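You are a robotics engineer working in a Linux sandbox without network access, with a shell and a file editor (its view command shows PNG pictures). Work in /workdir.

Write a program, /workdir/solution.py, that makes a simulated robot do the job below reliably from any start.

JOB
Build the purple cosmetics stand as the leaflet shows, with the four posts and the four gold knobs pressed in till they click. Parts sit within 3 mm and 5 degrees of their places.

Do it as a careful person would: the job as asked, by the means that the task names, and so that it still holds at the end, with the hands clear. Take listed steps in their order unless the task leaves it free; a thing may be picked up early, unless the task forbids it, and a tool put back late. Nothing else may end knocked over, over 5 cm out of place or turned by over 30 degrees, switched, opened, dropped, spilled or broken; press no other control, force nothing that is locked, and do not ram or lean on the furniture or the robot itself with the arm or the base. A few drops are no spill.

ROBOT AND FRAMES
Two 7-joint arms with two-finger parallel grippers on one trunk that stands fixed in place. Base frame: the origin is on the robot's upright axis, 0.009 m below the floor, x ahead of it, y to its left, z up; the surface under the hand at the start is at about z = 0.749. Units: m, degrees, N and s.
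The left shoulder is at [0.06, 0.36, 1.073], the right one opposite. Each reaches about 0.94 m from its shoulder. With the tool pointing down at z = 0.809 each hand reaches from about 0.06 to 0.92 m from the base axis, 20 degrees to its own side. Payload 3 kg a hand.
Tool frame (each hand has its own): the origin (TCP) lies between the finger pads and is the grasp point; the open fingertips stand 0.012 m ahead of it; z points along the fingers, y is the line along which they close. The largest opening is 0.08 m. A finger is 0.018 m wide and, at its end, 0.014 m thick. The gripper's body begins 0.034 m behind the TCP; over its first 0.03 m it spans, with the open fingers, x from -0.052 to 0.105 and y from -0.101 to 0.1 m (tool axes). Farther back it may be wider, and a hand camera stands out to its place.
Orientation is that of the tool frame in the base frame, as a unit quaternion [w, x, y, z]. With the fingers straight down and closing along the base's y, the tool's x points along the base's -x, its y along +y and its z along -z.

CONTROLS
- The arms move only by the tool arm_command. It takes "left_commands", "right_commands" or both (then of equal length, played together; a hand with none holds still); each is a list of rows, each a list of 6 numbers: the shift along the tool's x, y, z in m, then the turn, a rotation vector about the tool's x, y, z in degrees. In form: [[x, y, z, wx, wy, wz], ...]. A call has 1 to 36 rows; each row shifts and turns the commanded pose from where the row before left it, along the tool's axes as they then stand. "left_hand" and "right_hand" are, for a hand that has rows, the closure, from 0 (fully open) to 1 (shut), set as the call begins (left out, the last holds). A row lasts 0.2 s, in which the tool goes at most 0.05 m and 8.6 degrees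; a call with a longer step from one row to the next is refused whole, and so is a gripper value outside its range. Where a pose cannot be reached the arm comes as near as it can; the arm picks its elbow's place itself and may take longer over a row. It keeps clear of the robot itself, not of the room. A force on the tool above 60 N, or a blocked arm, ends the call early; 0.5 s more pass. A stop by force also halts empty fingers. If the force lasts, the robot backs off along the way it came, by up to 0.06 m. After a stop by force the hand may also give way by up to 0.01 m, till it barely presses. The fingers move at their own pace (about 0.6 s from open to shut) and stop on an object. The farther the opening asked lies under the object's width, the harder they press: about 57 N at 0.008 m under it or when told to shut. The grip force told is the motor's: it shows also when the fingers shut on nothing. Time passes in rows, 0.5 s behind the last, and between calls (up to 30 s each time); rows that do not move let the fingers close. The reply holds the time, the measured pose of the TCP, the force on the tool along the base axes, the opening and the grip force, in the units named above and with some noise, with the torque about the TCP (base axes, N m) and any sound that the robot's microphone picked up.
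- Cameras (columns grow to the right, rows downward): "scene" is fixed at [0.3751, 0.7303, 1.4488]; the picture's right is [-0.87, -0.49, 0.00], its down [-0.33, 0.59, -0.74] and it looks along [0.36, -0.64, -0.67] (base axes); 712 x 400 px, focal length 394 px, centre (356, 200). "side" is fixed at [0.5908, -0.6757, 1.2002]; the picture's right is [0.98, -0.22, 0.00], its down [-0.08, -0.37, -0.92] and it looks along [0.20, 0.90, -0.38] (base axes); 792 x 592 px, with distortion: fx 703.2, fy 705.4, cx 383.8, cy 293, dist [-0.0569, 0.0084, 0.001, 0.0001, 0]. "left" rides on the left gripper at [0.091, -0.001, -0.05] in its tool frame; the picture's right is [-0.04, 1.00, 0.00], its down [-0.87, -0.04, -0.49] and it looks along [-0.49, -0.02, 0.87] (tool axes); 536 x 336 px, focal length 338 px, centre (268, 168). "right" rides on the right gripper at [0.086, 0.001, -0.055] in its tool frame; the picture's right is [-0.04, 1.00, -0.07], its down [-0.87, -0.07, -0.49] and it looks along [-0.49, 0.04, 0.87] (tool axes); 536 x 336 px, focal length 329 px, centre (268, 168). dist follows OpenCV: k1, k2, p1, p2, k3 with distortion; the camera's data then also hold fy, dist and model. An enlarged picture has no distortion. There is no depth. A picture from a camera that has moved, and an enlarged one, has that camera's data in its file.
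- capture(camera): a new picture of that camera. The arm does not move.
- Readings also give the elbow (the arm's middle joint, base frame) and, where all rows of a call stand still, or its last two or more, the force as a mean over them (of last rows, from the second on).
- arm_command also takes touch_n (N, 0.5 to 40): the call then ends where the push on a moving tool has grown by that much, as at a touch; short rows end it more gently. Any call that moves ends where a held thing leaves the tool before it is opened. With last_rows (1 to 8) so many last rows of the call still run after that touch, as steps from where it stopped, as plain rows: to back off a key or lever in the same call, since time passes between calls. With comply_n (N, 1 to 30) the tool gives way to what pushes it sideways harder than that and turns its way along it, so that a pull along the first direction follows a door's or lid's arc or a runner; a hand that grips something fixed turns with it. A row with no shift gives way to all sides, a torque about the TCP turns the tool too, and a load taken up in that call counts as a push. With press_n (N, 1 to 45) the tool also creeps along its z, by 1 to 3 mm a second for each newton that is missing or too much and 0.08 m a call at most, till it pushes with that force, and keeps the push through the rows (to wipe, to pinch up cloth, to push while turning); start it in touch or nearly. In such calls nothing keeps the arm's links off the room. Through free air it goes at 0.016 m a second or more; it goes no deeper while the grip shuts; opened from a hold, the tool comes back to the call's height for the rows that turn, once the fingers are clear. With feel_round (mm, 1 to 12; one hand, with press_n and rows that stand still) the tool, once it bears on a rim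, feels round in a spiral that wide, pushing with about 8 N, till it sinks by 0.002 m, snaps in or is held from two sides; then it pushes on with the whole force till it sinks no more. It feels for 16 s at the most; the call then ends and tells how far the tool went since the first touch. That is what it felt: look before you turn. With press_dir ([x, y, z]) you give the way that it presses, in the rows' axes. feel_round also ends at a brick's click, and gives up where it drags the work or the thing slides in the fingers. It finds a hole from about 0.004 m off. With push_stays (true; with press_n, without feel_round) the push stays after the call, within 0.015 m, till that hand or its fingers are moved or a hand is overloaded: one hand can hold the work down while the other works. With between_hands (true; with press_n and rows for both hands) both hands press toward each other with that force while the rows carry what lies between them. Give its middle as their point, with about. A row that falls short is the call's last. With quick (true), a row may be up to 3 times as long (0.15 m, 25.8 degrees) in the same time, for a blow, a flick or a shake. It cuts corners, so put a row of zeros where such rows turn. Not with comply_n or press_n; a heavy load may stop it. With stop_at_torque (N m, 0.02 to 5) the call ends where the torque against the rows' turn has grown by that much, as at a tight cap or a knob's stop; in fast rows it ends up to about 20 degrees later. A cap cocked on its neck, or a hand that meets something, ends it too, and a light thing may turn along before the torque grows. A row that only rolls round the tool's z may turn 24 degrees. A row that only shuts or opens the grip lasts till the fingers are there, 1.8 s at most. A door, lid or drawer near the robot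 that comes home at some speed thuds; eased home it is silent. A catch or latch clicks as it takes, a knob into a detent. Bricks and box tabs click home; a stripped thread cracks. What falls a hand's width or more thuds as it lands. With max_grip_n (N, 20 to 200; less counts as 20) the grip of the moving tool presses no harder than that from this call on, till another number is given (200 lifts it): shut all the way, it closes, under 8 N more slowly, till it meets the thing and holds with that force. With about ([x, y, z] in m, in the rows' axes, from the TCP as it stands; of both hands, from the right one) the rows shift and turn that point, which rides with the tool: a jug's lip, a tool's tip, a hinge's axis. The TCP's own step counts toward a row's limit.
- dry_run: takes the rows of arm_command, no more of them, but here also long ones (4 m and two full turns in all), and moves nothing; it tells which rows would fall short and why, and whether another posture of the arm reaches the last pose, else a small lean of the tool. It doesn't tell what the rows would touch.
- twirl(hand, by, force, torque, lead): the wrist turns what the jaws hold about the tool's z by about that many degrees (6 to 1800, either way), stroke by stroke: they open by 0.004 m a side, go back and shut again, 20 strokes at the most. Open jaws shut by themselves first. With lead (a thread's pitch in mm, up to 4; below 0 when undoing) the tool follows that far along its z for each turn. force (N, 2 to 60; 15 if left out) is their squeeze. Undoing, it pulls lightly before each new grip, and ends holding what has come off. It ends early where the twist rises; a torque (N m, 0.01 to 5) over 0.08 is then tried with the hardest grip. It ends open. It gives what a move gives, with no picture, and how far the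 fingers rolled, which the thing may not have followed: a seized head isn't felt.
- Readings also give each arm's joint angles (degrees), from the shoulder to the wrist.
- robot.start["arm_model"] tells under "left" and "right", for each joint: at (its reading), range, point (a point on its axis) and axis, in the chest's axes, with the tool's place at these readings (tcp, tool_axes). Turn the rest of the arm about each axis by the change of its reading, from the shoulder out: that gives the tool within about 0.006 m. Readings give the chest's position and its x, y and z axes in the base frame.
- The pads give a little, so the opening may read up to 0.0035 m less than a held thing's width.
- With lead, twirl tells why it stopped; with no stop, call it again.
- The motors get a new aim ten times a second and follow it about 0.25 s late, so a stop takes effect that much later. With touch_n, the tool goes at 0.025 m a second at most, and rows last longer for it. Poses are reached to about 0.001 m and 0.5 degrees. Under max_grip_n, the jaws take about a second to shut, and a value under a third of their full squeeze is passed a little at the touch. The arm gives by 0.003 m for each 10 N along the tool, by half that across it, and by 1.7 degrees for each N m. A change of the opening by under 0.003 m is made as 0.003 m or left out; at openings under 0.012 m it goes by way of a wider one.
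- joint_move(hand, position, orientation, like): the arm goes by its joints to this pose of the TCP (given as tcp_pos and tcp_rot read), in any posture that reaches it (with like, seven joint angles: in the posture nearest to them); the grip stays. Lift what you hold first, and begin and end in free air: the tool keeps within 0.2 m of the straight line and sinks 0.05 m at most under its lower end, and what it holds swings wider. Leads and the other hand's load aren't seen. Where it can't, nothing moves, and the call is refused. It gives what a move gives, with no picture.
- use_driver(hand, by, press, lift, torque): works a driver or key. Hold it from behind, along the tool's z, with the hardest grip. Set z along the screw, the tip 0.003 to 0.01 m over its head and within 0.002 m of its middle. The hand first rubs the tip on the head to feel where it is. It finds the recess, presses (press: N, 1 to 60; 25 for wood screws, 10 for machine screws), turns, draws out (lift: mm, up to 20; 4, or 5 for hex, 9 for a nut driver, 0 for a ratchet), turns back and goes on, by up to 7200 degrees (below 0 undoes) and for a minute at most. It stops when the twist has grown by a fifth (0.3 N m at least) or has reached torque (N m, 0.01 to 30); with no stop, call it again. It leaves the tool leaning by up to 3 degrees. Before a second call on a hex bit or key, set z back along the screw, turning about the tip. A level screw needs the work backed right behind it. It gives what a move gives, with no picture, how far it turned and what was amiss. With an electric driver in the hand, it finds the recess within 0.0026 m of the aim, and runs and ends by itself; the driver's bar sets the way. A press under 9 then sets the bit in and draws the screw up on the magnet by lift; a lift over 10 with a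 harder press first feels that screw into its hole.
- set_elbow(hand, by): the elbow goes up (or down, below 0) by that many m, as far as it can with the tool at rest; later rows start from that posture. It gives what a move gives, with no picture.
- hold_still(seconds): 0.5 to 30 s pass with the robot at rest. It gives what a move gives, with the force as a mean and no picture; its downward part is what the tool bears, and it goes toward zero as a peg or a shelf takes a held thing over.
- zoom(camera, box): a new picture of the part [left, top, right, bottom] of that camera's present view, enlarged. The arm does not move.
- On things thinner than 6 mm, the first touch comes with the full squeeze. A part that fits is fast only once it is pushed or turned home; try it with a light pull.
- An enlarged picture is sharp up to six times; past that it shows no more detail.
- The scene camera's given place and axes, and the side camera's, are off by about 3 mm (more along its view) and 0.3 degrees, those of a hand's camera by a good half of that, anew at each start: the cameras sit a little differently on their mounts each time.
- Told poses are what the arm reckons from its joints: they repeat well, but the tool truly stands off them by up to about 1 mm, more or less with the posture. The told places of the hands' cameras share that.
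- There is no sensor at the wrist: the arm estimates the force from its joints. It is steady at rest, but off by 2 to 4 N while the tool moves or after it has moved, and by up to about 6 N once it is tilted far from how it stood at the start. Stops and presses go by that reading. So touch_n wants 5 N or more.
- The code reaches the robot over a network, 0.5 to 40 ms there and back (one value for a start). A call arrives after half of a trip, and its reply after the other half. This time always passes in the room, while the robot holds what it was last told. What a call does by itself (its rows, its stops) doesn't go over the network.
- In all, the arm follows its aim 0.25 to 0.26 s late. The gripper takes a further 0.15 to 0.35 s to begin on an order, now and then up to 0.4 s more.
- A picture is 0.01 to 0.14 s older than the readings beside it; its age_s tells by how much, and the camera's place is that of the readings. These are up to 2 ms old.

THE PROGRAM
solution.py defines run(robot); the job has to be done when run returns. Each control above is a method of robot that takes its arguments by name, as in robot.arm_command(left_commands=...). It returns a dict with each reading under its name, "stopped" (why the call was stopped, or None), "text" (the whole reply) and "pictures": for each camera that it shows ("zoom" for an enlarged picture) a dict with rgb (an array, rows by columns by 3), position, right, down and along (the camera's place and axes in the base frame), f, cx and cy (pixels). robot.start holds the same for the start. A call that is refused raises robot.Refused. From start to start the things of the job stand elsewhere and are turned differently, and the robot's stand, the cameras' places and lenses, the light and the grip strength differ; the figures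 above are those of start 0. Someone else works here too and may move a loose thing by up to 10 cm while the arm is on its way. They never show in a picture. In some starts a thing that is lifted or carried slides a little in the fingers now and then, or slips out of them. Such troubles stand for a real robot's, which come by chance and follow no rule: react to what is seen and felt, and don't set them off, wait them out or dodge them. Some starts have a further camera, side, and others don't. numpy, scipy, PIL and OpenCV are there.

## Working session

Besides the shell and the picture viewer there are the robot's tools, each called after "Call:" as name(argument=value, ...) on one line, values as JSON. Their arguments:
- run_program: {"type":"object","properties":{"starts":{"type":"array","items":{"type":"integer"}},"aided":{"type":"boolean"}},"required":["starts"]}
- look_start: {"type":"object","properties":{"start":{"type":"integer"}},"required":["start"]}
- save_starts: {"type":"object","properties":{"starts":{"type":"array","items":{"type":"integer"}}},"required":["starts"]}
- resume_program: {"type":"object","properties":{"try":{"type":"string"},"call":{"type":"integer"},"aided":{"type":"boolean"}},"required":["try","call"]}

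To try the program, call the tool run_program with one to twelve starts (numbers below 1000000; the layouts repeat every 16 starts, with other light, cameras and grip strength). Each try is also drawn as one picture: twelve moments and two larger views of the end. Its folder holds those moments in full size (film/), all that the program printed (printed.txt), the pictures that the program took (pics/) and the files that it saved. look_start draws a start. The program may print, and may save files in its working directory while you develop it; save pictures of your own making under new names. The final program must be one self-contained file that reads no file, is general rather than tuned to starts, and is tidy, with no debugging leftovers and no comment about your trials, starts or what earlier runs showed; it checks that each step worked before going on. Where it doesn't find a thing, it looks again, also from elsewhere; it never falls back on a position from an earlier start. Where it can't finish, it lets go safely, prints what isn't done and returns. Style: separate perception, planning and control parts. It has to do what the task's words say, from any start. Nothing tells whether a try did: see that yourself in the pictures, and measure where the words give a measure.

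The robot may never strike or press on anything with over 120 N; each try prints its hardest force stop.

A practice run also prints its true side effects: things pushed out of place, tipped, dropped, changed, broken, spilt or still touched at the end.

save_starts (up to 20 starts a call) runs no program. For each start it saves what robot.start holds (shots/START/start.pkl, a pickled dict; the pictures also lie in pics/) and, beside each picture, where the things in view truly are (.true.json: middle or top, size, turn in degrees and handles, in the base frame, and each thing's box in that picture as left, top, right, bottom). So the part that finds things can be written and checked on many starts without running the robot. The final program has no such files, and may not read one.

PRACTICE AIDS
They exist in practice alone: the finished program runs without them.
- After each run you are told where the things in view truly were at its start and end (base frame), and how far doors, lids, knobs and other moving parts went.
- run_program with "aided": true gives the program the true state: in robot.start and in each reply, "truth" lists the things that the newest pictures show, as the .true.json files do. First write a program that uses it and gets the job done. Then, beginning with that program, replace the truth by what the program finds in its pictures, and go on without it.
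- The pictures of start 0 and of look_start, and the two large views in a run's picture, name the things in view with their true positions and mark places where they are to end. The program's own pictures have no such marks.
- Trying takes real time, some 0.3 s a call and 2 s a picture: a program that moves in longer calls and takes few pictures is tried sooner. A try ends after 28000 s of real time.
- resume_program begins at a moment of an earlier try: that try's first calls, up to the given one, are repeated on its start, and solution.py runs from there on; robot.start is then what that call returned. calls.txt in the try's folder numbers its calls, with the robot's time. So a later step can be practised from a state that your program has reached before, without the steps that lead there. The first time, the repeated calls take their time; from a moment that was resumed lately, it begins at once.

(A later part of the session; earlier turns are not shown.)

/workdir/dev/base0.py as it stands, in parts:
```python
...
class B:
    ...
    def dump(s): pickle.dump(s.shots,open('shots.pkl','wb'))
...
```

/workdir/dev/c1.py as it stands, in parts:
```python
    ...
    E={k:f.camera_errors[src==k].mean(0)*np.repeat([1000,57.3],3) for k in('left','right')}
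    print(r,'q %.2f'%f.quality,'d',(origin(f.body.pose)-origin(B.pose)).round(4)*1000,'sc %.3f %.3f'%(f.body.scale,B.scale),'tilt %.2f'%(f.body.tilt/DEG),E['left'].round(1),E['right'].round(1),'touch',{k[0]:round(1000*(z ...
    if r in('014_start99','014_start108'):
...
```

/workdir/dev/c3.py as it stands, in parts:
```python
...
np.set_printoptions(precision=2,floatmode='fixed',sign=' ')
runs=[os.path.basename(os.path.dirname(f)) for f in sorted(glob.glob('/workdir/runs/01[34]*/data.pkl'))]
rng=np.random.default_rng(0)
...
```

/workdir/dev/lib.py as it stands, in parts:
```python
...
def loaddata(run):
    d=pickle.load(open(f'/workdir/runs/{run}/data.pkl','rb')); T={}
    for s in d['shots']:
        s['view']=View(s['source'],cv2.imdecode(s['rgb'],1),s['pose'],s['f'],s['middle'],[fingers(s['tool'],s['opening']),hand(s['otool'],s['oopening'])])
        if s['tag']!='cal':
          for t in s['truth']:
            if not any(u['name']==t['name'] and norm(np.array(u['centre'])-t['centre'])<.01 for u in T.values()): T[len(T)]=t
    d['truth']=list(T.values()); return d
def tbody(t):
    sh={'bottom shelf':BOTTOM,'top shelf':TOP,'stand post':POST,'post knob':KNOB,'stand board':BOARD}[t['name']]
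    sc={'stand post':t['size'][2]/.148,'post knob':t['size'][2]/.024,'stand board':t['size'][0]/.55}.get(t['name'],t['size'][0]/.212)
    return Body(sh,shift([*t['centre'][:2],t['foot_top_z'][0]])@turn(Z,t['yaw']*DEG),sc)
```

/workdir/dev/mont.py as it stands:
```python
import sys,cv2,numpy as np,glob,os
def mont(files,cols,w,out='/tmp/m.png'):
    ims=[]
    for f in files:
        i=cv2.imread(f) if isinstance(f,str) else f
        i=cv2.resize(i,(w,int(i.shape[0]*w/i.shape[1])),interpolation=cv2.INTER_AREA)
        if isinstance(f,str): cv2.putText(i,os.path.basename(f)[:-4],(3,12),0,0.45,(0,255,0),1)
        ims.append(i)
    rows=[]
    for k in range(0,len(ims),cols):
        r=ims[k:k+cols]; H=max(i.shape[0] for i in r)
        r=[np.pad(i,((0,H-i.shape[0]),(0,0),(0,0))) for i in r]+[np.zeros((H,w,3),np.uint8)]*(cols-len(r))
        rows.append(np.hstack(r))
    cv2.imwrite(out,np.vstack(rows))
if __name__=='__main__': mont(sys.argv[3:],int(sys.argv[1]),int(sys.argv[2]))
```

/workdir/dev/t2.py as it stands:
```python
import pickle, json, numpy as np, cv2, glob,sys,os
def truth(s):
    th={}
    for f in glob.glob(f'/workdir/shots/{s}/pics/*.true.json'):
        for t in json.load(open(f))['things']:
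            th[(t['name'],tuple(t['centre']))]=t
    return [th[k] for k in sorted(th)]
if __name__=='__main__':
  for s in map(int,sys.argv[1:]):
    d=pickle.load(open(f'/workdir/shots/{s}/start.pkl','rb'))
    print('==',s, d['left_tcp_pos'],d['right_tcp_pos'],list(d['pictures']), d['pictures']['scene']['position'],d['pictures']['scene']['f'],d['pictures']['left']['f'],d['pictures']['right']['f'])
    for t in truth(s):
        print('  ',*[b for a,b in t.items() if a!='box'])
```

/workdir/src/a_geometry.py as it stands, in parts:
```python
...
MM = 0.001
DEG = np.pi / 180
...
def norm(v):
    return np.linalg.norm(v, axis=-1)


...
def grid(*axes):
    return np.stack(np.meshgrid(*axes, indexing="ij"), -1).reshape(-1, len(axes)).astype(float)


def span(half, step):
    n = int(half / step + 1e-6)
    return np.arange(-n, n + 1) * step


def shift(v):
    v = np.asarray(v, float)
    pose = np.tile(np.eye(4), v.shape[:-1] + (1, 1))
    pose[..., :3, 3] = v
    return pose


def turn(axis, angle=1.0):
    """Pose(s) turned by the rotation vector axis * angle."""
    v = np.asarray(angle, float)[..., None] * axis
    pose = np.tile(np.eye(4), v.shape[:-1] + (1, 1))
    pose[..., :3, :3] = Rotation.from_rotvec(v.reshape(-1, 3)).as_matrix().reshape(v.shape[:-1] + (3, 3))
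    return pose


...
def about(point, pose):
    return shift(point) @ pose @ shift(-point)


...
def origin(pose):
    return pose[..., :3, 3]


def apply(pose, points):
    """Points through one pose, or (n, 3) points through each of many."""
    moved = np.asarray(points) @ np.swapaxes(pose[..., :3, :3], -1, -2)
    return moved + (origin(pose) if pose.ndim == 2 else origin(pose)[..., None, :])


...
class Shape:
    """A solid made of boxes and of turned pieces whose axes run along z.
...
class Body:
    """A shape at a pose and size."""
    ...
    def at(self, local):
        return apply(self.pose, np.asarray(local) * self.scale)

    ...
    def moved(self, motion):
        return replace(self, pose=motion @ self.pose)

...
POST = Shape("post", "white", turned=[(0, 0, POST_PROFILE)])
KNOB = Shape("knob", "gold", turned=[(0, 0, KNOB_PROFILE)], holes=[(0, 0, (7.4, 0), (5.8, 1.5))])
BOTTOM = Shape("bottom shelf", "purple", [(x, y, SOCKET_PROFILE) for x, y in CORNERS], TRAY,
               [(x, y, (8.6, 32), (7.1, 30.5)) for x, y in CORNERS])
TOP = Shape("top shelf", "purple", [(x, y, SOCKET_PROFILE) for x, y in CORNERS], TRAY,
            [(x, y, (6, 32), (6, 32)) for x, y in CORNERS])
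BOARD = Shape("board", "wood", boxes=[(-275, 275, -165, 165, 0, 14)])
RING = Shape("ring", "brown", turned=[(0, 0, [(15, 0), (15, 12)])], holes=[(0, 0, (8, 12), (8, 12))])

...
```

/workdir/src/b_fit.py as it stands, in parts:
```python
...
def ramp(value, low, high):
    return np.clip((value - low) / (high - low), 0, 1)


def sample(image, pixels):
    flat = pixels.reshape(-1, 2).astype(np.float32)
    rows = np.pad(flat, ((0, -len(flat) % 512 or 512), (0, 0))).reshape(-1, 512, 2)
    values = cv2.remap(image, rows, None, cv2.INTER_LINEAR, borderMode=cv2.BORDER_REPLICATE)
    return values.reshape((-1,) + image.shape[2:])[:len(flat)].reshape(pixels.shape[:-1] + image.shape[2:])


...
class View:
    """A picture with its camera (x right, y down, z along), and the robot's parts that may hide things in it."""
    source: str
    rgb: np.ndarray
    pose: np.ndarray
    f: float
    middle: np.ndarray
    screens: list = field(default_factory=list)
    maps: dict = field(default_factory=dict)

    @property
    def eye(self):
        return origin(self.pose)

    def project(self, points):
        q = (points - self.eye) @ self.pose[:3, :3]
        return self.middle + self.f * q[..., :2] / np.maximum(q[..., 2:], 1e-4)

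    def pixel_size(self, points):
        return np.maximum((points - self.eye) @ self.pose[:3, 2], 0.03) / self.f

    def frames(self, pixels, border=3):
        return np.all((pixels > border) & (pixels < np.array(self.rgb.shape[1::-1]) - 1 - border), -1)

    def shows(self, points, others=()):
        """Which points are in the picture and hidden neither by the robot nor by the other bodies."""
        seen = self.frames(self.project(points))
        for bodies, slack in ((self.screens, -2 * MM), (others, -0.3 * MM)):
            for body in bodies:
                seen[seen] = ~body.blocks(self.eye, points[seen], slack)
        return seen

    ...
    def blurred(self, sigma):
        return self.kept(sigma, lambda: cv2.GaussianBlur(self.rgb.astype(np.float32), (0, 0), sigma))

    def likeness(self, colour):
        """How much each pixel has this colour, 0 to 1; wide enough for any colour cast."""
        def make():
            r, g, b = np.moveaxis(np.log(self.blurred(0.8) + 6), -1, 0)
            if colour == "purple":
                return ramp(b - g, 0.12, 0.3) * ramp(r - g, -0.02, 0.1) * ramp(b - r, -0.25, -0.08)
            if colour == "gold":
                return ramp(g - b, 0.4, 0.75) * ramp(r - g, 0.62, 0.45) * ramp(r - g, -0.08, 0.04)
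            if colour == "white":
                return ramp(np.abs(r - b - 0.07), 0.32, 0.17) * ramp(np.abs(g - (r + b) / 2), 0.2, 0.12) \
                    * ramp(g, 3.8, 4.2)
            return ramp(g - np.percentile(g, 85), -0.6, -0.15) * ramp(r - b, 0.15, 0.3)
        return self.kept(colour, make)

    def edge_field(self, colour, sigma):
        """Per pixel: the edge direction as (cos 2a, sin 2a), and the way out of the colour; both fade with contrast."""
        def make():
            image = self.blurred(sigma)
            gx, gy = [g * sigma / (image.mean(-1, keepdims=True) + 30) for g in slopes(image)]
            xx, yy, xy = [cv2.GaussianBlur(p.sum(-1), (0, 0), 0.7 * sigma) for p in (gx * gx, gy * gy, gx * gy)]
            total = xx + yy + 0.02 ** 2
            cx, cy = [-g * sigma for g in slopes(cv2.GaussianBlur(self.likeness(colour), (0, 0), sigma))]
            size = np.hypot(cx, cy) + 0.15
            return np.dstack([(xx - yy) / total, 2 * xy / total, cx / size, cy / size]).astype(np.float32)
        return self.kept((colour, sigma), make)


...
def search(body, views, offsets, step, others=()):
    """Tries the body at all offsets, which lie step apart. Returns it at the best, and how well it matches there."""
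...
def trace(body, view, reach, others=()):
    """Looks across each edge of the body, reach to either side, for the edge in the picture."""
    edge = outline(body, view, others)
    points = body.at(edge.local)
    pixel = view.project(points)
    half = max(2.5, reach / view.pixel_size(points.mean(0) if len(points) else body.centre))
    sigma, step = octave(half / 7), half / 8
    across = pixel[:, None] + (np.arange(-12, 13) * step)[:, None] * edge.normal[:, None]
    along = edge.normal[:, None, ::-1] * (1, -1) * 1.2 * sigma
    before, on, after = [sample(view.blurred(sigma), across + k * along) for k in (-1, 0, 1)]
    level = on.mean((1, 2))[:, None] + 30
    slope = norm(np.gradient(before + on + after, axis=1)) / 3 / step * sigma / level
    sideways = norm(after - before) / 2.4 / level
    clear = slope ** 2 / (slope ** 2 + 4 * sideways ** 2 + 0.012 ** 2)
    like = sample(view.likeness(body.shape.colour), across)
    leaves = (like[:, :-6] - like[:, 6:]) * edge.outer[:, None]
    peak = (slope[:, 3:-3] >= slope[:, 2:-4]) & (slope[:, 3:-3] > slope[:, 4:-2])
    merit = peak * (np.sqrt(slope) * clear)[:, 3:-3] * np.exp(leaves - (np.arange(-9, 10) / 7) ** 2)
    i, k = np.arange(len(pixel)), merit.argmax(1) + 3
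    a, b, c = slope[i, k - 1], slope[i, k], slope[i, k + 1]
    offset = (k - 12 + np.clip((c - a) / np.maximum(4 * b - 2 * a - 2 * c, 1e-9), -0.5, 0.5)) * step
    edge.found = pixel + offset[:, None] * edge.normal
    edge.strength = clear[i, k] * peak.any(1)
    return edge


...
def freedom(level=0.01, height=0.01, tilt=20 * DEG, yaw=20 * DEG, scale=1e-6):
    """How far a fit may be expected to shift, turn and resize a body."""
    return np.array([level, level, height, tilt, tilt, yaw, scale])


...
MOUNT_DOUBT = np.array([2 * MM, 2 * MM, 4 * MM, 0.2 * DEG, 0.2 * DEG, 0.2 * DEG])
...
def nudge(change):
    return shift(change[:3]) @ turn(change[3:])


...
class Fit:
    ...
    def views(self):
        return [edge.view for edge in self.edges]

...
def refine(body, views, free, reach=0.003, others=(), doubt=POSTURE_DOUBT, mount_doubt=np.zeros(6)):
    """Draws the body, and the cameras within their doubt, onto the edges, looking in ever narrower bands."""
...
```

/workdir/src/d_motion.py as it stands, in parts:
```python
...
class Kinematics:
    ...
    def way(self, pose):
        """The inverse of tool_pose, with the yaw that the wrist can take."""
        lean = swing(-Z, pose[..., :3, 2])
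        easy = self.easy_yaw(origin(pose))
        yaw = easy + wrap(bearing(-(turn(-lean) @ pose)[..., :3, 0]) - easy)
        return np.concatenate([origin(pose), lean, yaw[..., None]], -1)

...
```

```bash
cd /workdir && python - <<'E'
p='src/b_fit.py'; s=open(p).read()
old=s[s.index("    def likeness(self, colour):"):s.index("    def edge_field(")]
new='''    def tones(self):
        """Per pixel, how much redder and yellower than the board it is, and how bright; all as logarithms."""
        r, g, b = np.moveaxis(np.log(self.blurred(0.8) + 6), -1, 0)
        return np.dstack([r - g - self.cast[0], g - b - self.cast[1], g]).astype(np.float32)

    def likeness(self, colour):
        """How much each pixel has this colour, 0 to 1. Gold and brown count only against their surroundings."""
        def make():
            red, yellow, bright = np.moveaxis(self.tones(), -1, 0)
            if colour == "purple":
                return ramp(yellow, -0.36, -0.52) * ramp(red, -0.16, -0.06)
            if colour == "white":
                return ramp(abs(yellow + 0.22), 0.19, 0.08) * ramp(abs(red + 0.08), 0.17, 0.08) * ramp(bright, 3.8, 4.2)
            if colour == "wood":
                hue = ramp(abs(yellow), 0.17, 0.09) * ramp(abs(red), 0.11, 0.05)
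                return hue * ramp(bright - np.percentile(bright * hue, 95), -0.55, -0.25)
            if colour == "gold":
                return 3 * (np.maximum(yellow - 0.8 * red, -0.3) + 0.45 * bright)
            return 2 * (red + np.minimum(3 * yellow, 0) - 0.6 * bright)
        return self.kept((colour, self.cast), make)

'''
s=s.replace(old,new)
s=s.replace("    screens: list = field(default_factory=list)\n","    screens: list = field(default_factory=list)\n    cast: tuple = (0.14, 0.29)      # the hue that this camera gives to the board; at first, that of pale wood\n")
s=s.replace("return self.kept((colour, sigma), make)","return self.kept((colour, self.cast, sigma), make)")
s=s.replace("leaves = (like[:, :-6] - like[:, 6:]) * edge.outer[:, None]","leaves = np.clip(like[:, :-6] - like[:, 6:], -1, 1) * edge.outer[:, None]")
open(p,'w').write(s)
E
cat > src/c_find.py <<'E'


# ======================================================================================================
# Perception: finding the things on the table
# ======================================================================================================

PLAN_CELL = 4 * MM
PLAN = grid(np.arange(0.35, 1.15, PLAN_CELL), np.arange(-0.85, 0.85, PLAN_CELL), [0]).reshape(200, -1, 3)
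TABLE_HEIGHTS = np.arange(0.68, 0.86, 0.01)


def votes(views, images, points):
    """The mean of the images at the points, over the views that frame them; less where only one does."""
    total, count = 0, 0
    for view, image in zip(views, images):
        pixels = view.project(points)
        framed = view.frames(pixels)
        total, count = total + sample(image, pixels) * framed, count + framed
    return (total / np.maximum(count, 1.7)).astype(np.float32)


def spots(view, colour, width, near):
    """The likeness of a colour where it stands out in patches narrower than width, at about the distance of near."""
    pixels = int(width / view.pixel_size(near)) | 1
    image = view.likeness(colour)
    return np.minimum(cv2.morphologyEx(image, cv2.MORPH_TOPHAT, np.ones((pixels, pixels), np.uint8)), 1)


def peaks(score, count, apart, least):
    """The cells of the highest local maxima of a map over PLAN."""
    cells = np.argwhere((score == ndimage.maximum_filter(score, int(2 * apart / PLAN_CELL) | 1)) & (score > least))
    return sorted(map(tuple, cells), key=lambda cell: -score[cell])[:count]


def rectangles(image, length, width, count):
    """The poses (at z = 0) where a rectangle of this size is brightest against its border in a map over PLAN."""
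    steps = span(np.hypot(length, width) / 2 + 0.04, PLAN_CELL)
    yaws, scores = np.arange(0, 180, 3) * DEG, []
    for yaw in yaws:
        local = np.abs(apply(turn(Z, -yaw), grid(steps, steps, [0]))).reshape(len(steps), -1, 3)
        outside = np.maximum(local[..., 0] - length / 2, local[..., 1] - width / 2)
        inner, border = outside < 0, (outside >= 0) & (outside < 0.025)
        kernel = inner / inner.sum() - 0.6 * border / border.sum()
        scores.append(cv2.filter2D(image, -1, kernel.astype(np.float32), borderType=cv2.BORDER_CONSTANT))
    best = np.argmax(scores, 0)
    return [shift(PLAN[cell]) @ turn(Z, yaws[best[cell]]) for cell in peaks(np.max(scores, 0), count, 0.03, 0.15)]


def best_match(guesses, views, offsets, step, others=(), count=1):
    """The few guesses that match best, each at its best offset."""
    matches = sorted((search(guess, views, offsets, step, others) for guess in guesses), key=lambda m: -m[1])
    return [body for body, _ in matches[:count]]


def turned_about_centre(body, rotations):
    return [body.moved(about(body.centre, turn(rotation))) for rotation in rotations]


def distinct(fits, apart, least):
    """The good fits, best first, without those that repeat a better one."""
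    kept = []
    for fit in sorted(fits, key=lambda f: -f.quality):
        if fit.quality > least and all(norm(fit.body.centre - k.body.centre) > apart for k in kept):
            kept.append(fit)
    return kept


def tones_at(views, points, others=()):
    """The median tones of the points in the views that show them."""
    seen = [sample(view.tones(), view.project(points[view.shows(points, others)])) for view in views]
    return np.median(np.concatenate(seen + [np.zeros((1, 3))]), 0)


def shelf_level(views):
    """The height of the shelves' feet: at about that height the views agree best on what is purple."""
    images = [view.likeness("purple") for view in views]
    return max(TABLE_HEIGHTS, key=lambda z: np.sum(votes(views, images, PLAN[::2, ::2] + z * Z) ** 3)) - 0.016


def find_shelves(views, level, scale, others=()):
    """The shelves that lie with their feet near this level."""
    purple = votes(views, [view.likeness("purple") for view in views], PLAN + (level + 0.016) * Z)
    fits = []
    for pose in rectangles(purple, 0.2 * scale, 0.125 * scale, 4):
        guess = Body(TOP, shift(level * Z) @ pose, scale)
        if any(fit.quality > 0.5 and norm(fit.body.centre - guess.centre) < 0.11 for fit in fits):
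            continue
        for tilt in (0, 14 * DEG):
            tilts = turned_about_centre(guess, grid(span(tilt, 7 * DEG), span(tilt, 7 * DEG), span(4 * DEG, 4 * DEG)))
            body, = best_match(tilts, views, grid(*[span(0.015, 0.005)] * 3), 0.005, others)
            fits.append(refine(body, views, freedom(scale=0.03), 0.009, others, mount_doubt=MOUNT_DOUBT))
            if fits[-1].quality > 0.5:
                break
    return distinct(fits, 0.05, 0.4)


def name_shelves(shelves, views):
    """Two shelves as (bottom, top): the darker is the bottom one."""
    floor = grid(span(0.07, 0.01), span(0.03, 0.01), [0.02])
    dark, light = sorted(shelves, key=lambda shelf: tones_at(views, shelf.at(floor))[2])
    return replace(dark, shape=BOTTOM), replace(light, shape=TOP)


def colour_cast(views, points, others):
    """The hue that the camera of these views gives to the board, from points that mostly lie on it."""
    return tuple((views[0].cast + tones_at(views, points, others)[:2]).tolist())


def find_board(views, level, scale, others):
    """The board with its top near this level; its y axis points away from the robot."""
    wood = votes(views, [view.likeness("wood") + 0.5 * view.likeness("purple") for view in views], PLAN + level * Z)
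    half_length, half_width, thickness = BOARD.boxes[0, :, 1] * scale
    fits = []
    for pose in rectangles(wood, 2 * half_length, 2 * half_width, 2):
        guess = Body(BOARD, shift((level - thickness) * Z) @ pose @ turn(Z, np.pi * (pose[0, 1] < 0)), scale)
        yaws = turned_about_centre(guess, span(3 * DEG, 1.5 * DEG)[:, None] * Z)
        body, = best_match(yaws, views, grid(span(0.042, 0.006), span(0.042, 0.006), [0]), 0.006, others)
        free = freedom(height=MM, tilt=1e-6, scale=0.005)
        fits.append(refine(body, views, free, 0.009, others, mount_doubt=MOUNT_DOUBT))
    return distinct(fits, 1.0, 0.25)


def inset(board, points):
    """How far inside the board's edges points lie."""
    return (BOARD.boxes[0, :2, 1] - np.abs(board.local(points)[..., :2])).min(-1) * board.scale


def top_of(board):
    return board.at(2 * BOARD.middle)[2]


def ground(board, points):
    """The height of the board or the table under the points."""
    return np.where(inset(board, points) > 0, top_of(board), origin(board.pose)[2])


def find_rings(views, board):
    """The four post holders on the board; they only matter as things in the way."""
    points = PLAN + (top_of(board) + 0.008) * Z
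    score = votes(views, [spots(view, "brown", 0.05, board.centre) for view in views], points)
    score = cv2.GaussianBlur(score, (0, 0), 2.2) * (inset(board, points) > 0.025)
    guesses = [Body(RING, shift(points[cell] - 0.008 * Z), board.scale) for cell in peaks(score, 4, 0.03, 0.2)]
    return [search(ring, views, grid(span(0.01, 0.002), span(0.01, 0.002), [0]), 0.002)[0] for ring in guesses]


def standing_posts(views, board, others):
    """Posts that stand upright on the board or the table."""
    images = [spots(view, "white", 0.06, board.centre) for view in views]
    feet = PLAN + ground(board, PLAN)[..., None] * Z
    score = np.mean([votes(views, images, feet + z * Z) for z in np.arange(0.015, 0.14, 0.012)], 0)
    fits = []
    for cell in peaks(score * (inset(board, feet) > -0.2), 14, 0.01, 0.25):
        guess = Body(POST, shift(feet[cell]), board.scale)
        body, _ = search(guess, views, grid(span(0.009, 0.003), span(0.009, 0.003), [0]), 0.003, others)
        fits.append(refine(body, views, freedom(height=0.5 * MM, tilt=1 * DEG), 0.003, others))
    return distinct(fits, 0.016, 0.0)


def knob_places(views, board, level):
    """Places near this level where something gold of a knob's size shows."""
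    points = PLAN + level * Z
    score = votes(views, [spots(view, "gold", 0.04, board.centre) for view in views], points)
    score = cv2.GaussianBlur(score, (0, 0), 1.2) * (inset(board, points) > -0.25)
    return [(points[cell], score[cell]) for cell in peaks(score, 10, 0.012, 0.2)]
E
cd dev; cat > c4.py <<'E'
from lib import *
from t2 import truth
import time
np.set_printoptions(precision=1,floatmode='fixed',sign=' ')
runs=[os.path.basename(os.path.dirname(f)) for f in sorted(glob.glob('/workdir/runs/01[34]*/data.pkl'))]
ims=[]
for r in runs:
    d=loaddata(r); n=int(r.split('start')[1])%16
    bd=[t for t in d['truth']+truth(n)+truth(n+16) if t['name']=='stand board'][:1]
    T=[t for t in d['truth'] if t['name'] in ('stand post','post knob','bottom shelf','top shelf')]+bd
    err=lambda c,name,k=3:1000*min(norm((np.array(t['centre'])-c)[:k]) for t in T if name in t['name'])
    vs=[s['view'] for s in d['shots'] if s['tag'] in('s',)]
    t0=time.time(); lv=shelf_level(vs); fs=find_shelves(vs,lv,1.0); t1=time.time()
    B,Tp=name_shelves([f.body for f in fs[:2]],vs)
    print(r,'lv %.3f'%(lv-origin(B.pose)[2]),['%.2f'%f.quality for f in fs],'%.1f %.1f'%(err(B.centre,'bottom'),err(Tp.centre,'top')),'sc %.3f %.3f'%(B.scale,Tp.scale),'tilt %.1f'%(Tp.tilt/DEG),'%.1fs'%(t1-t0),end=' ')
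    P=B.at(grid(span(.15,.01),span(.11,.01),[0]))
    for src in('left','right'):
        c=colour_cast([v for v in vs if v.source==src],P,[B,Tp])
        for v in vs:
            if v.source==src: v.cast=c
    fb=find_board(vs,origin(B.pose)[2],B.scale,[B,Tp]); t2=time.time(); board=fb[0].body
    print('board %.2f %.1f sc %.3f %.1fs'%(fb[0].quality,err(board.centre,'board',2),board.scale,t2-t1))
    rings=find_rings(vs,board); ps=standing_posts(vs,board,[B,Tp]+rings); t3=time.time()
    print('   rings',*[(board.local(x.centre)[:2]*1000).round() for x in rings])
    print('   posts',*['%.2f/%.1f'%(f.quality,err(f.body.centre,'stand post')) for f in ps],'%.1fs'%(t3-t2))
    print('   knobs',*['%.2f/%.1f'%(s,err(p,'knob',2)) for p,s in knob_places(vs,board,top_of(board)+.006)])
E
python c4.py
```

```text
013_start1 lv -0.002 ['0.78', '0.70'] 3.3 3.3 sc 1.023 1.024 tilt 0.1 5.1s board 0.68 3.9 sc 1.025 0.9s
   rings [161.0  -6.0] [232.0  -7.0] [ 116.0   12.0] [-188.0  148.0]
   posts 0.50/5.1 0.49/5.0 0.48/4.7 0.48/4.3 0.36/190.0 0.31/178.1 0.30/280.1 0.24/271.0 0.24/375.8 0.20/315.4 0.15/358.2 1.2s
   knobs 1.00/230.1 1.00/200.9 0.99/3.6 0.99/261.0 0.98/145.1 0.98/344.4 0.98/172.7 0.94/3.2 0.94/155.1 0.93/53.0
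013_start7 lv -0.002 ['0.75', '0.68'] 0.9 1.1 sc 1.000 1.002 tilt 0.2 8.1s board 0.72 0.4 sc 1.000 0.8s
   rings [158.0  -0.0] [ 209.0   71.0] [ 140.0   61.0] [230.0  -0.0]
   posts 0.69/1.4 0.67/2.2 0.65/2.2 0.64/1.7 0.31/191.4 0.29/210.6 0.24/229.8 0.23/240.3 0.22/175.9 0.20/222.0 0.18/284.2 0.16/265.5 1.3s
   knobs 1.00/279.1 1.00/242.6 1.00/232.4 1.00/322.0 1.00/365.8 0.99/320.2 0.98/371.6 0.98/362.8 0.98/290.3 0.97/305.9
014_start101 lv 0.001 ['0.69', '0.66'] 3.1 2.5 sc 1.024 1.027 tilt 0.1 4.9s board 0.71 0.8 sc 1.026 0.9s
   rings [-105.0   32.0] [ 159.0   74.0] [227.0  -3.0] [ 136.0   13.0]
   posts 0.47/3.3 0.44/2.6 0.42/3.5 0.41/3.9 0.31/195.0 0.29/135.5 0.29/114.3 0.27/274.0 0.20/301.7 0.19/360.4 0.16/336.5 0.14/343.9 1.3s
   knobs 1.00/311.9 0.97/289.6 0.97/300.1 0.93/296.8 0.88/405.9 0.83/3.6 0.82/3.2 0.81/2.2 0.80/276.5 0.76/394.1
014_start102 lv -0.007 ['0.79', '0.77'] 3.0 3.3 sc 1.025 1.026 tilt 0.2 5.1s board 0.65 1.6 sc 1.026 0.8s
   rings [-144.0  -46.0] [ 188.0   61.0] [-106.0  124.0] [ 229.0    3.0]
   posts 0.62/3.2 0.55/3.5 0.50/3.7 0.43/3.2 0.24/163.0 0.23/235.2 0.22/225.8 0.21/269.4 0.20/340.8 0.20/304.8 0.19/271.3 0.18/264.6 1.3s
   knobs 1.00/337.9 1.00/360.1 1.00/331.6 1.00/336.3 0.97/384.7 0.97/361.2 0.96/401.7 0.95/1.0 0.94/179.5 0.94/2.0
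014_start104 lv 0.005 ['0.79', '0.73'] 3.1 2.3 sc 1.001 0.999 tilt 0.2 8.7s board 0.61 0.9 sc 1.001 0.8s
   rings [-152.0    2.0] [ 228.0   79.0] [ 251.0  133.0] [228.0  -1.0]
   posts 0.72/3.7 0.68/3.3 0.61/3.6 0.57/3.7 0.28/154.4 0.26/247.3 0.25/233.3 0.18/282.7 0.17/260.1 1.2s
   knobs 0.96/5.0 0.95/336.2 0.93/6.4 0.82/2.2 0.77/5.8 0.77/502.9 0.77/239.3 0.76/31.3 0.73/399.9 0.73/376.2
014_start105 lv -0.003 ['0.82', '0.70'] 1.5 3.0 sc 1.036 1.033 tilt 0.2 9.4s board 0.74 1.4 sc 1.036 0.6s
   rings [ 224.0   76.0] [ 161.0    2.0] [229.0  -3.0] [   3.0 -111.0]
   posts 0.71/2.7 0.66/2.6 0.63/2.4 0.63/2.8 0.25/184.5 1.3s
   knobs 0.96/2.2 0.96/2.2 0.95/0.0 0.93/361.7 0.91/251.5 0.91/409.0 0.88/339.4 0.87/307.7 0.87/128.9 0.83/453.6
014_start106 lv 0.006 ['0.77', '0.65'] 2.0 2.2 sc 0.965 0.965 tilt 0.2 8.3s board 0.76 1.4 sc 0.964 0.7s
   rings [228.0  -2.0] [144.0  -2.0] [ 228.0   82.0] [-133.0  -71.0]
   posts 0.55/2.2 0.52/1.7 0.52/1.3 0.51/1.4 0.32/282.3 0.23/256.6 0.20/371.0 0.19/287.4 0.19/349.6 0.19/306.9 0.15/354.0 1.2s
   knobs 1.00/244.5 1.00/144.8 1.00/344.1 1.00/476.2 1.00/461.0 1.00/445.9 0.98/406.2 0.98/1.0 0.96/44.4 0.95/149.8
014_start107 lv -0.002 ['0.82', '0.69'] 2.6 2.7 sc 0.967 0.969 tilt 0.2 7.4s board 0.64 1.7 sc 0.967 0.8s
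   rings [ 228.0   81.0] [ 159.0   79.0] [161.0  -1.0] [ -6.0 127.0]
   posts 0.60/1.3 0.60/1.5 0.58/1.3 0.52/0.7 0.30/173.3 0.29/136.0 0.27/157.6 0.25/265.6 0.24/296.2 0.18/341.7 0.15/332.1 0.15/300.2 0.15/321.4 0.14/341.9 1.3s
   knobs 0.93/242.1 0.86/3.6 0.80/2.8 0.78/108.2 0.77/226.9 0.76/51.5 0.76/206.3 0.75/377.2 0.74/3.2 0.73/242.4
014_start108 lv 0.001 ['0.82', '0.73'] 1.4 2.0 sc 1.020 1.021 tilt 0.2 8.9s board 0.65 2.7 sc 1.020 0.8s
   rings [-137.0  -28.0] [-136.0  -59.0] [ 159.0    0.0] [ 229.0   77.0]
   posts 0.69/4.4 0.64/4.8 0.57/5.1 0.56/4.9 0.29/159.7 0.24/281.4 0.22/280.1 0.17/312.7 0.14/325.5 0.14/301.6 1.3s
   knobs 0.93/221.8 0.92/270.8 0.91/455.8 0.91/3.2 0.91/2.8 0.88/106.0 0.87/485.1 0.84/76.8 0.80/281.5 0.80/366.5
014_start109 lv 0.004 ['0.78', '0.61'] 5.3 5.3 sc 1.016 1.022 tilt 0.4 9.2s board 0.69 1.8 sc 1.016 0.9s
   rings [ 162.0   81.0] [ 229.0   80.0] [  62.0  130.0] [-86.0 -24.0]
   posts 0.57/5.5 0.57/4.8 0.54/5.2 0.51/5.1 0.29/270.6 0.23/278.5 0.22/281.0 0.15/328.3 1.3s
   knobs 0.99/340.8 0.98/5.4 0.98/3.6 0.97/387.9 0.93/462.6 0.92/378.9 0.92/3.6 0.91/439.6 0.88/316.8 0.85/4.1
014_start96 lv 0.006 ['0.79', '0.67'] 4.3 3.7 sc 0.959 0.962 tilt 6.0 8.6s board 0.66 0.6 sc 0.959 0.8s
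   rings [231.0  -1.0] [161.0  -1.0] [ 230.0   81.0] [ 165.0   81.0]
   posts 0.65/3.1 0.61/3.4 0.60/3.2 0.58/3.4 0.30/172.2 0.29/272.8 0.26/312.0 0.26/209.0 0.24/355.7 0.23/339.8 0.22/188.6 0.19/316.1 0.18/235.8 0.16/267.1 1.3s
   knobs 1.00/237.1 1.00/146.8 1.00/165.7 1.00/182.3 1.00/309.0 1.00/422.3 0.99/4.2 0.98/4.1 0.97/58.8 0.92/285.4
014_start98 lv -0.001 ['0.74', '0.62'] 4.8 3.2 sc 0.935 0.940 tilt 0.2 9.5s board 0.68 2.5 sc 0.936 0.8s
   rings [-25.0 124.0] [ 230.0   79.0] [ 229.0    2.0] [ 183.0   72.0]
   posts 0.65/4.6 0.60/4.7 0.60/4.5 0.60/4.7 0.27/181.3 0.26/259.3 0.25/222.1 0.25/161.8 0.22/232.6 0.17/338.6 0.16/312.8 0.15/323.5 0.14/303.0 1.2s
   knobs 1.00/288.2 1.00/356.0 1.00/346.3 1.00/375.4 1.00/368.0 0.97/343.4 0.96/355.5 0.96/398.5 0.95/4.0 0.95/2.2
014_start99 lv -0.000 ['0.77', '0.71'] 2.5 4.4 sc 1.027 1.024 tilt 0.1 8.3s board 0.74 3.4 sc 1.026 0.8s
   rings [-170.0    5.0] [ 233.0   77.0] [ 161.0   80.0] [-175.0  -66.0]
   posts 0.66/3.3 0.64/3.1 0.55/3.7 0.54/3.9 0.28/175.1 0.26/215.3 0.23/306.3 0.19/353.0 0.17/266.5 0.15/342.7 0.14/367.6 1.3s
   knobs 0.97/4.2 0.95/353.5 0.93/4.5 0.92/2.0 0.89/11.2 0.78/404.4 0.77/391.4 0.74/458.8 0.68/287.5 0.65/389.2
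```

```bash
cd /workdir && python - <<'E'
p='src/b_fit.py'; s=open(p).read()
old=s[s.index('        """How much each pixel has this colour'):s.index("        return self.kept((colour, self.cast), make)")]
new='''        """How much each pixel has this colour, 0 to about 1."""
        def make():
            red, yellow, bright = np.moveaxis(self.tones(), -1, 0)
            if colour == "purple":
                return ramp(yellow, -0.36, -0.52) * ramp(red, -0.16, -0.06)
            if colour == "white":
                return ramp(abs(yellow + 0.22), 0.19, 0.08) * ramp(abs(red + 0.08), 0.17, 0.08) * ramp(bright, 3.8, 4.2)
            if colour == "gold":
                return 4 * np.maximum(yellow - 0.8 * red, 0) * np.exp(1.3 * (bright - np.percentile(bright, 90)))
            hue = ramp(abs(yellow), 0.17, 0.09) * ramp(abs(red), 0.11, 0.05)
            return hue * ramp(bright - np.percentile(bright * hue, 95), -0.55, -0.25)
'''
s=s.replace(old,new); open(p,'w').write(s)
p='src/a_geometry.py'; s=open(p).read()
s=s.replace('''RING = Shape("ring", "brown", turned=[(0, 0, [(15, 0), (15, 12)])], holes=[(0, 0, (8, 12), (8, 12))])''','''RINGS = Shape("the board's rings", turned=[(x, y, [(15, 14), (15, 26), (8, 26)]) for x in (160, 230) for y in (0, 80)])''')
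open(p,'w').write(s)
p='src/c_find.py'; s=open(p).read()
s=s.replace(s[s.index("def find_rings"):s.index("def standing_posts")],"")
old=s[s.index("def find_shelves"):s.index("def name_shelves")]
new='''def find_shelves(views, levels, scale, count, others=()):
    """Up to so many shelves, with their feet near these levels. Steep tilts are tried last."""
    images, guesses, fits = [view.likeness("purple") for view in views], [], []
    for level in levels:
        purple = votes(views, images, PLAN + (level + 0.016) * Z)
        guesses += [(score, Body(TOP, shift(level * Z) @ pose, scale))
                    for score, pose in rectangles(purple, 0.2 * scale, 0.125 * scale, 4)]
    guesses.sort(key=lambda guess: -guess[0])
    for tilt, (_, guess) in product((0, 21 * DEG), guesses[:5]):
        good = distinct(fits, 0.05, 0.5)
        if len(good) < count and all(norm(fit.body.centre - guess.centre) > 0.09 for fit in good):
            turns = grid(span(tilt, 7 * DEG), span(tilt, 7 * DEG), span(4 * DEG, 4 * DEG))
            body, = best_match(turned_about_centre(guess, turns), views, cube(0.018, 0.006), 0.006, others)
            fits.append(refine(body, views, freedom(scale=0.03), 0.009, others, mount_doubt=MOUNT_DOUBT))
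    return [fit.body for fit in distinct(fits, 0.05, 0.4)[:count]]


'''
s=s.replace(old,new)
s=s.replace('''def best_match(''','''def square(half, step):
    return grid(span(half, step), span(half, step), [0])


def cube(half, step):
    return grid(*[span(half, step)] * 3)


def best_match(''')
s=s.replace("grid(span(0.042, 0.006), span(0.042, 0.006), [0])","square(0.042, 0.006)").replace("grid(span(0.009, 0.003), span(0.009, 0.003), [0])","square(0.009, 0.003)")
open(p,'w').write(s)
E
cd dev; cat > c4.py <<'E'
from lib import *
from t2 import truth
import time
runs=[os.path.basename(os.path.dirname(f)) for f in sorted(glob.glob('/workdir/runs/01[34]*/data.pkl'))]
def prep(r):
    d=loaddata(r); n=int(r.split('start')[1])%16
    T=[t for t in d['truth'] if t['name'] in ('stand post','post knob','bottom shelf','top shelf')]
    d['err']=lambda c,name,k=3:1000*min(norm((np.array(t['centre'])-c)[:k]) for t in T if name in t['name'])
    vs=[s['view'] for s in d['shots'] if s['tag'] in('s',)]; allv=[s['view'] for s in d['shots']]
    cf=f'/tmp/prep_{r}.pkl'
    if not os.path.exists(cf):
        lv=shelf_level(vs); B,Tp=name_shelves(find_shelves(vs,[lv],1.0,2),vs)
        cv=[s['view'] for s in d['shots'] if s['tag'] in('s','s2','cal')]
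        f=refine(B,cv,freedom(scale=.03),0.008,[Tp],mount_doubt=MOUNT_DOUBT); B=f.body
        P=B.at(grid(span(.15,.01),span(.11,.01),[0])); C={}
        for src in('left','right'):
            C[src]=colour_cast([v for v in vs if v.source==src],P,[B,Tp]),nudge(f.camera_errors[[v.source==src for v in cv]].mean(0))
        v2=[replace(v,cast=C[v.source][0],pose=v.pose@C[v.source][1]) for v in vs]
        Tp=refine(replace(Tp,scale=B.scale),v2,freedom(),.008,[B]).body
        board=find_board(v2,origin(B.pose)[2],B.scale,[B,Tp])[0].body
        pickle.dump((C,[(b.pose,b.scale) for b in(B,Tp,board)]),open(cf,'wb'))
    C,ps=pickle.load(open(cf,'rb'))
    for v in allv: v.cast=C[v.source][0]; v.pose=v.pose@C[v.source][1]
    d['B'],d['T'],d['board']=[Body(s,*p) for s,p in zip((BOTTOM,TOP,BOARD),ps)]; d['vs']=vs
    return d
if __name__=='__main__':
  for r in runs:
    d=prep(r); vs=d['vs']; board=d['board']; err=d['err']; O=[d['B'],d['T'],replace(board,shape=RINGS)]
    ps=standing_posts(vs,board,O)
    print(r,'posts',*['%.2f/%.1f'%(f.quality,err(f.body.centre,'stand post')) for f in ps[:6]])
    out=[]
    for p,s in knob_places(vs,board,top_of(board)+.006):
        g=[Body(KNOB,shift([*p[:2],z]),board.scale) for z in set(ground(board,p+square(.01,.01)))]
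        b,=best_match(g,vs,square(.009,.003),.003,O); f=refine(b,vs,freedom(height=.5*MM,tilt=DEG),.003,O)
        out.append('%.2f,%.2f/%.1f'%(s,f.quality,err(f.body.centre,'knob')))
    print('   knobs',*out)
E
python c4.py
```

```text
Traceback (most recent call last):
  File "/workdir/dev/c4.py", line 28, in <module>
    d=prep(r); vs=d['vs']; board=d['board']; err=d['err']; O=[d['B'],d['T'],replace(board,shape=RINGS)]
  File "/workdir/dev/c4.py", line 12, in prep
    lv=shelf_level(vs); B,Tp=name_shelves(find_shelves(vs,[lv],1.0,2),vs)
                                          ~~~~~~~~~~~~^^^^^^^^^^^^^^^
  File "/tmp/S_2745.py", line 641, in find_shelves
    for score, pose in rectangles(purple, 0.2 * scale, 0.125 * scale, 4)]
        ^^^^^^^^^^^
ValueError: too many values to unpack (expected 2)
```

```bash
cd /workdir && python - <<'E'
p='src/c_find.py'; s=open(p).read()
s=s.replace('''    best = np.argmax(scores, 0)
    return [shift(PLAN[cell]) @ turn(Z, yaws[best[cell]]) for cell in peaks(np.max(scores, 0), count, 0.03, 0.15)]''','''    score, yaw = np.max(scores, 0), yaws[np.argmax(scores, 0)]
    return [(score[cell], shift(PLAN[cell]) @ turn(Z, yaw[cell])) for cell in peaks(score, count, 0.03, 0.15)]''')
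s=s.replace('"""The poses (at z = 0) where a rectangle of this size is brightest against its border in a map over PLAN."""','"""(Score, pose at z = 0) where a rectangle of this size is brightest against its border in a map over PLAN."""')
s=s.replace("for pose in rectangles(wood","for _, pose in rectangles(wood")
open(p,'w').write(s)
E
cd dev; python c4.py
```

```text
013_start1 posts 0.66/0.7 0.66/0.4 0.61/0.3 0.60/0.3 0.35/189.0 0.34/272.5
   knobs 0.99,0.38/4.9 0.97,0.64/1.0 0.96,0.68/1.1 0.64,0.39/4.5 0.27,0.14/437.3 0.27,0.16/488.1 0.22,0.21/334.9 0.21,0.21/252.9
013_start7 posts 0.70/0.8 0.67/1.3 0.66/1.6 0.63/0.9 0.30/287.9 0.28/213.2
   knobs 0.83,0.61/1.4 0.76,0.61/1.7 0.52,0.61/1.5 0.51,0.50/0.8 0.26,0.24/241.4 0.21,0.25/546.4
014_start101 posts 0.71/1.1 0.67/1.2 0.63/0.9 0.60/1.3 0.26/282.1 0.23/306.9
   knobs 0.90,0.57/1.6 0.89,0.55/1.9 0.88,0.18/394.5 0.87,0.58/1.3 0.65,0.45/1.4 0.60,0.27/152.5 0.52,0.22/233.2 0.49,0.21/172.7 0.49,0.24/138.4 0.48,0.21/71.5
014_start102 posts 0.73/1.2 0.70/1.1 0.64/1.6 0.59/1.9 0.26/324.4 0.23/344.1
   knobs 0.96,0.65/1.7 0.95,0.66/1.9 0.95,0.66/1.6 0.94,0.61/1.7 0.22,0.26/564.2 0.21,0.23/560.5 0.21,0.19/513.4 0.21,0.22/536.5
014_start104 posts 0.72/1.6 0.71/1.5 0.63/1.6 0.61/1.6
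   knobs 0.74,0.57/2.0 0.74,0.50/2.1 0.73,0.66/2.3 0.72,0.54/1.8 0.21,0.22/626.2
014_start105 posts 0.74/3.0 0.73/2.7 0.72/2.2 0.71/2.5
   knobs 0.96,0.62/1.4 0.96,0.61/1.8 0.96,0.66/2.0 0.50,0.36/2.2 0.28,0.20/281.7 0.28,0.22/160.8 0.27,0.19/313.6 0.23,0.17/233.1 0.22,0.24/182.1
014_start106 posts 0.61/1.2 0.60/0.9 0.59/0.4 0.58/0.4 0.24/287.7 0.23/268.9
   knobs 0.83,0.55/1.1 0.81,0.56/1.0 0.81,0.62/1.3 0.65,0.51/1.4 0.20,0.19/451.1
014_start107 posts 0.73/1.5 0.67/1.3 0.64/1.5 0.59/1.6 0.30/176.5 0.29/128.5
   knobs 0.77,0.57/1.5 0.76,0.63/1.4 0.69,0.19/315.4 0.67,0.52/1.3 0.66,0.17/372.8 0.52,0.20/374.2 0.52,0.24/53.3 0.36,0.54/1.3 0.32,0.22/89.3 0.31,0.20/100.2
014_start108 posts 0.77/1.5 0.71/1.9 0.68/2.1 0.64/2.0 0.24/294.2 0.21/295.1
   knobs 0.93,0.65/0.8 0.89,0.64/1.6 0.44,0.40/1.5 0.21,0.22/382.1
014_start109 posts 0.65/1.5 0.63/2.0 0.62/2.2 0.55/1.5 0.29/275.7 0.21/265.2
   knobs 0.91,0.51/1.9 0.90,0.51/3.2 0.88,0.45/2.9 0.86,0.52/2.9 0.21,0.27/527.7 0.21,0.25/561.7
014_start96 posts 0.66/1.0 0.61/1.1 0.60/0.6 0.60/0.6 0.32/172.7 0.31/271.0
   knobs 0.77,0.58/0.9 0.75,0.55/1.5 0.74,0.62/0.9 0.66,0.54/0.7
014_start98 posts 0.66/1.6 0.63/1.4 0.63/1.2 0.61/1.1 0.35/187.4 0.25/234.1
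   knobs 0.88,0.60/1.0 0.86,0.58/0.9 0.82,0.50/0.9 0.80,0.47/0.9
014_start99 posts 0.69/0.5 0.68/0.4 0.59/0.7 0.57/0.5 0.25/198.6 0.25/182.0
   knobs 0.95,0.56/0.3 0.92,0.56/0.8 0.87,0.55/0.5 0.75,0.38/1.0 0.59,0.17/292.9 0.55,0.15/312.3 0.53,0.18/370.7 0.49,0.14/392.5 0.46,0.19/221.0 0.44,0.20/257.6
```

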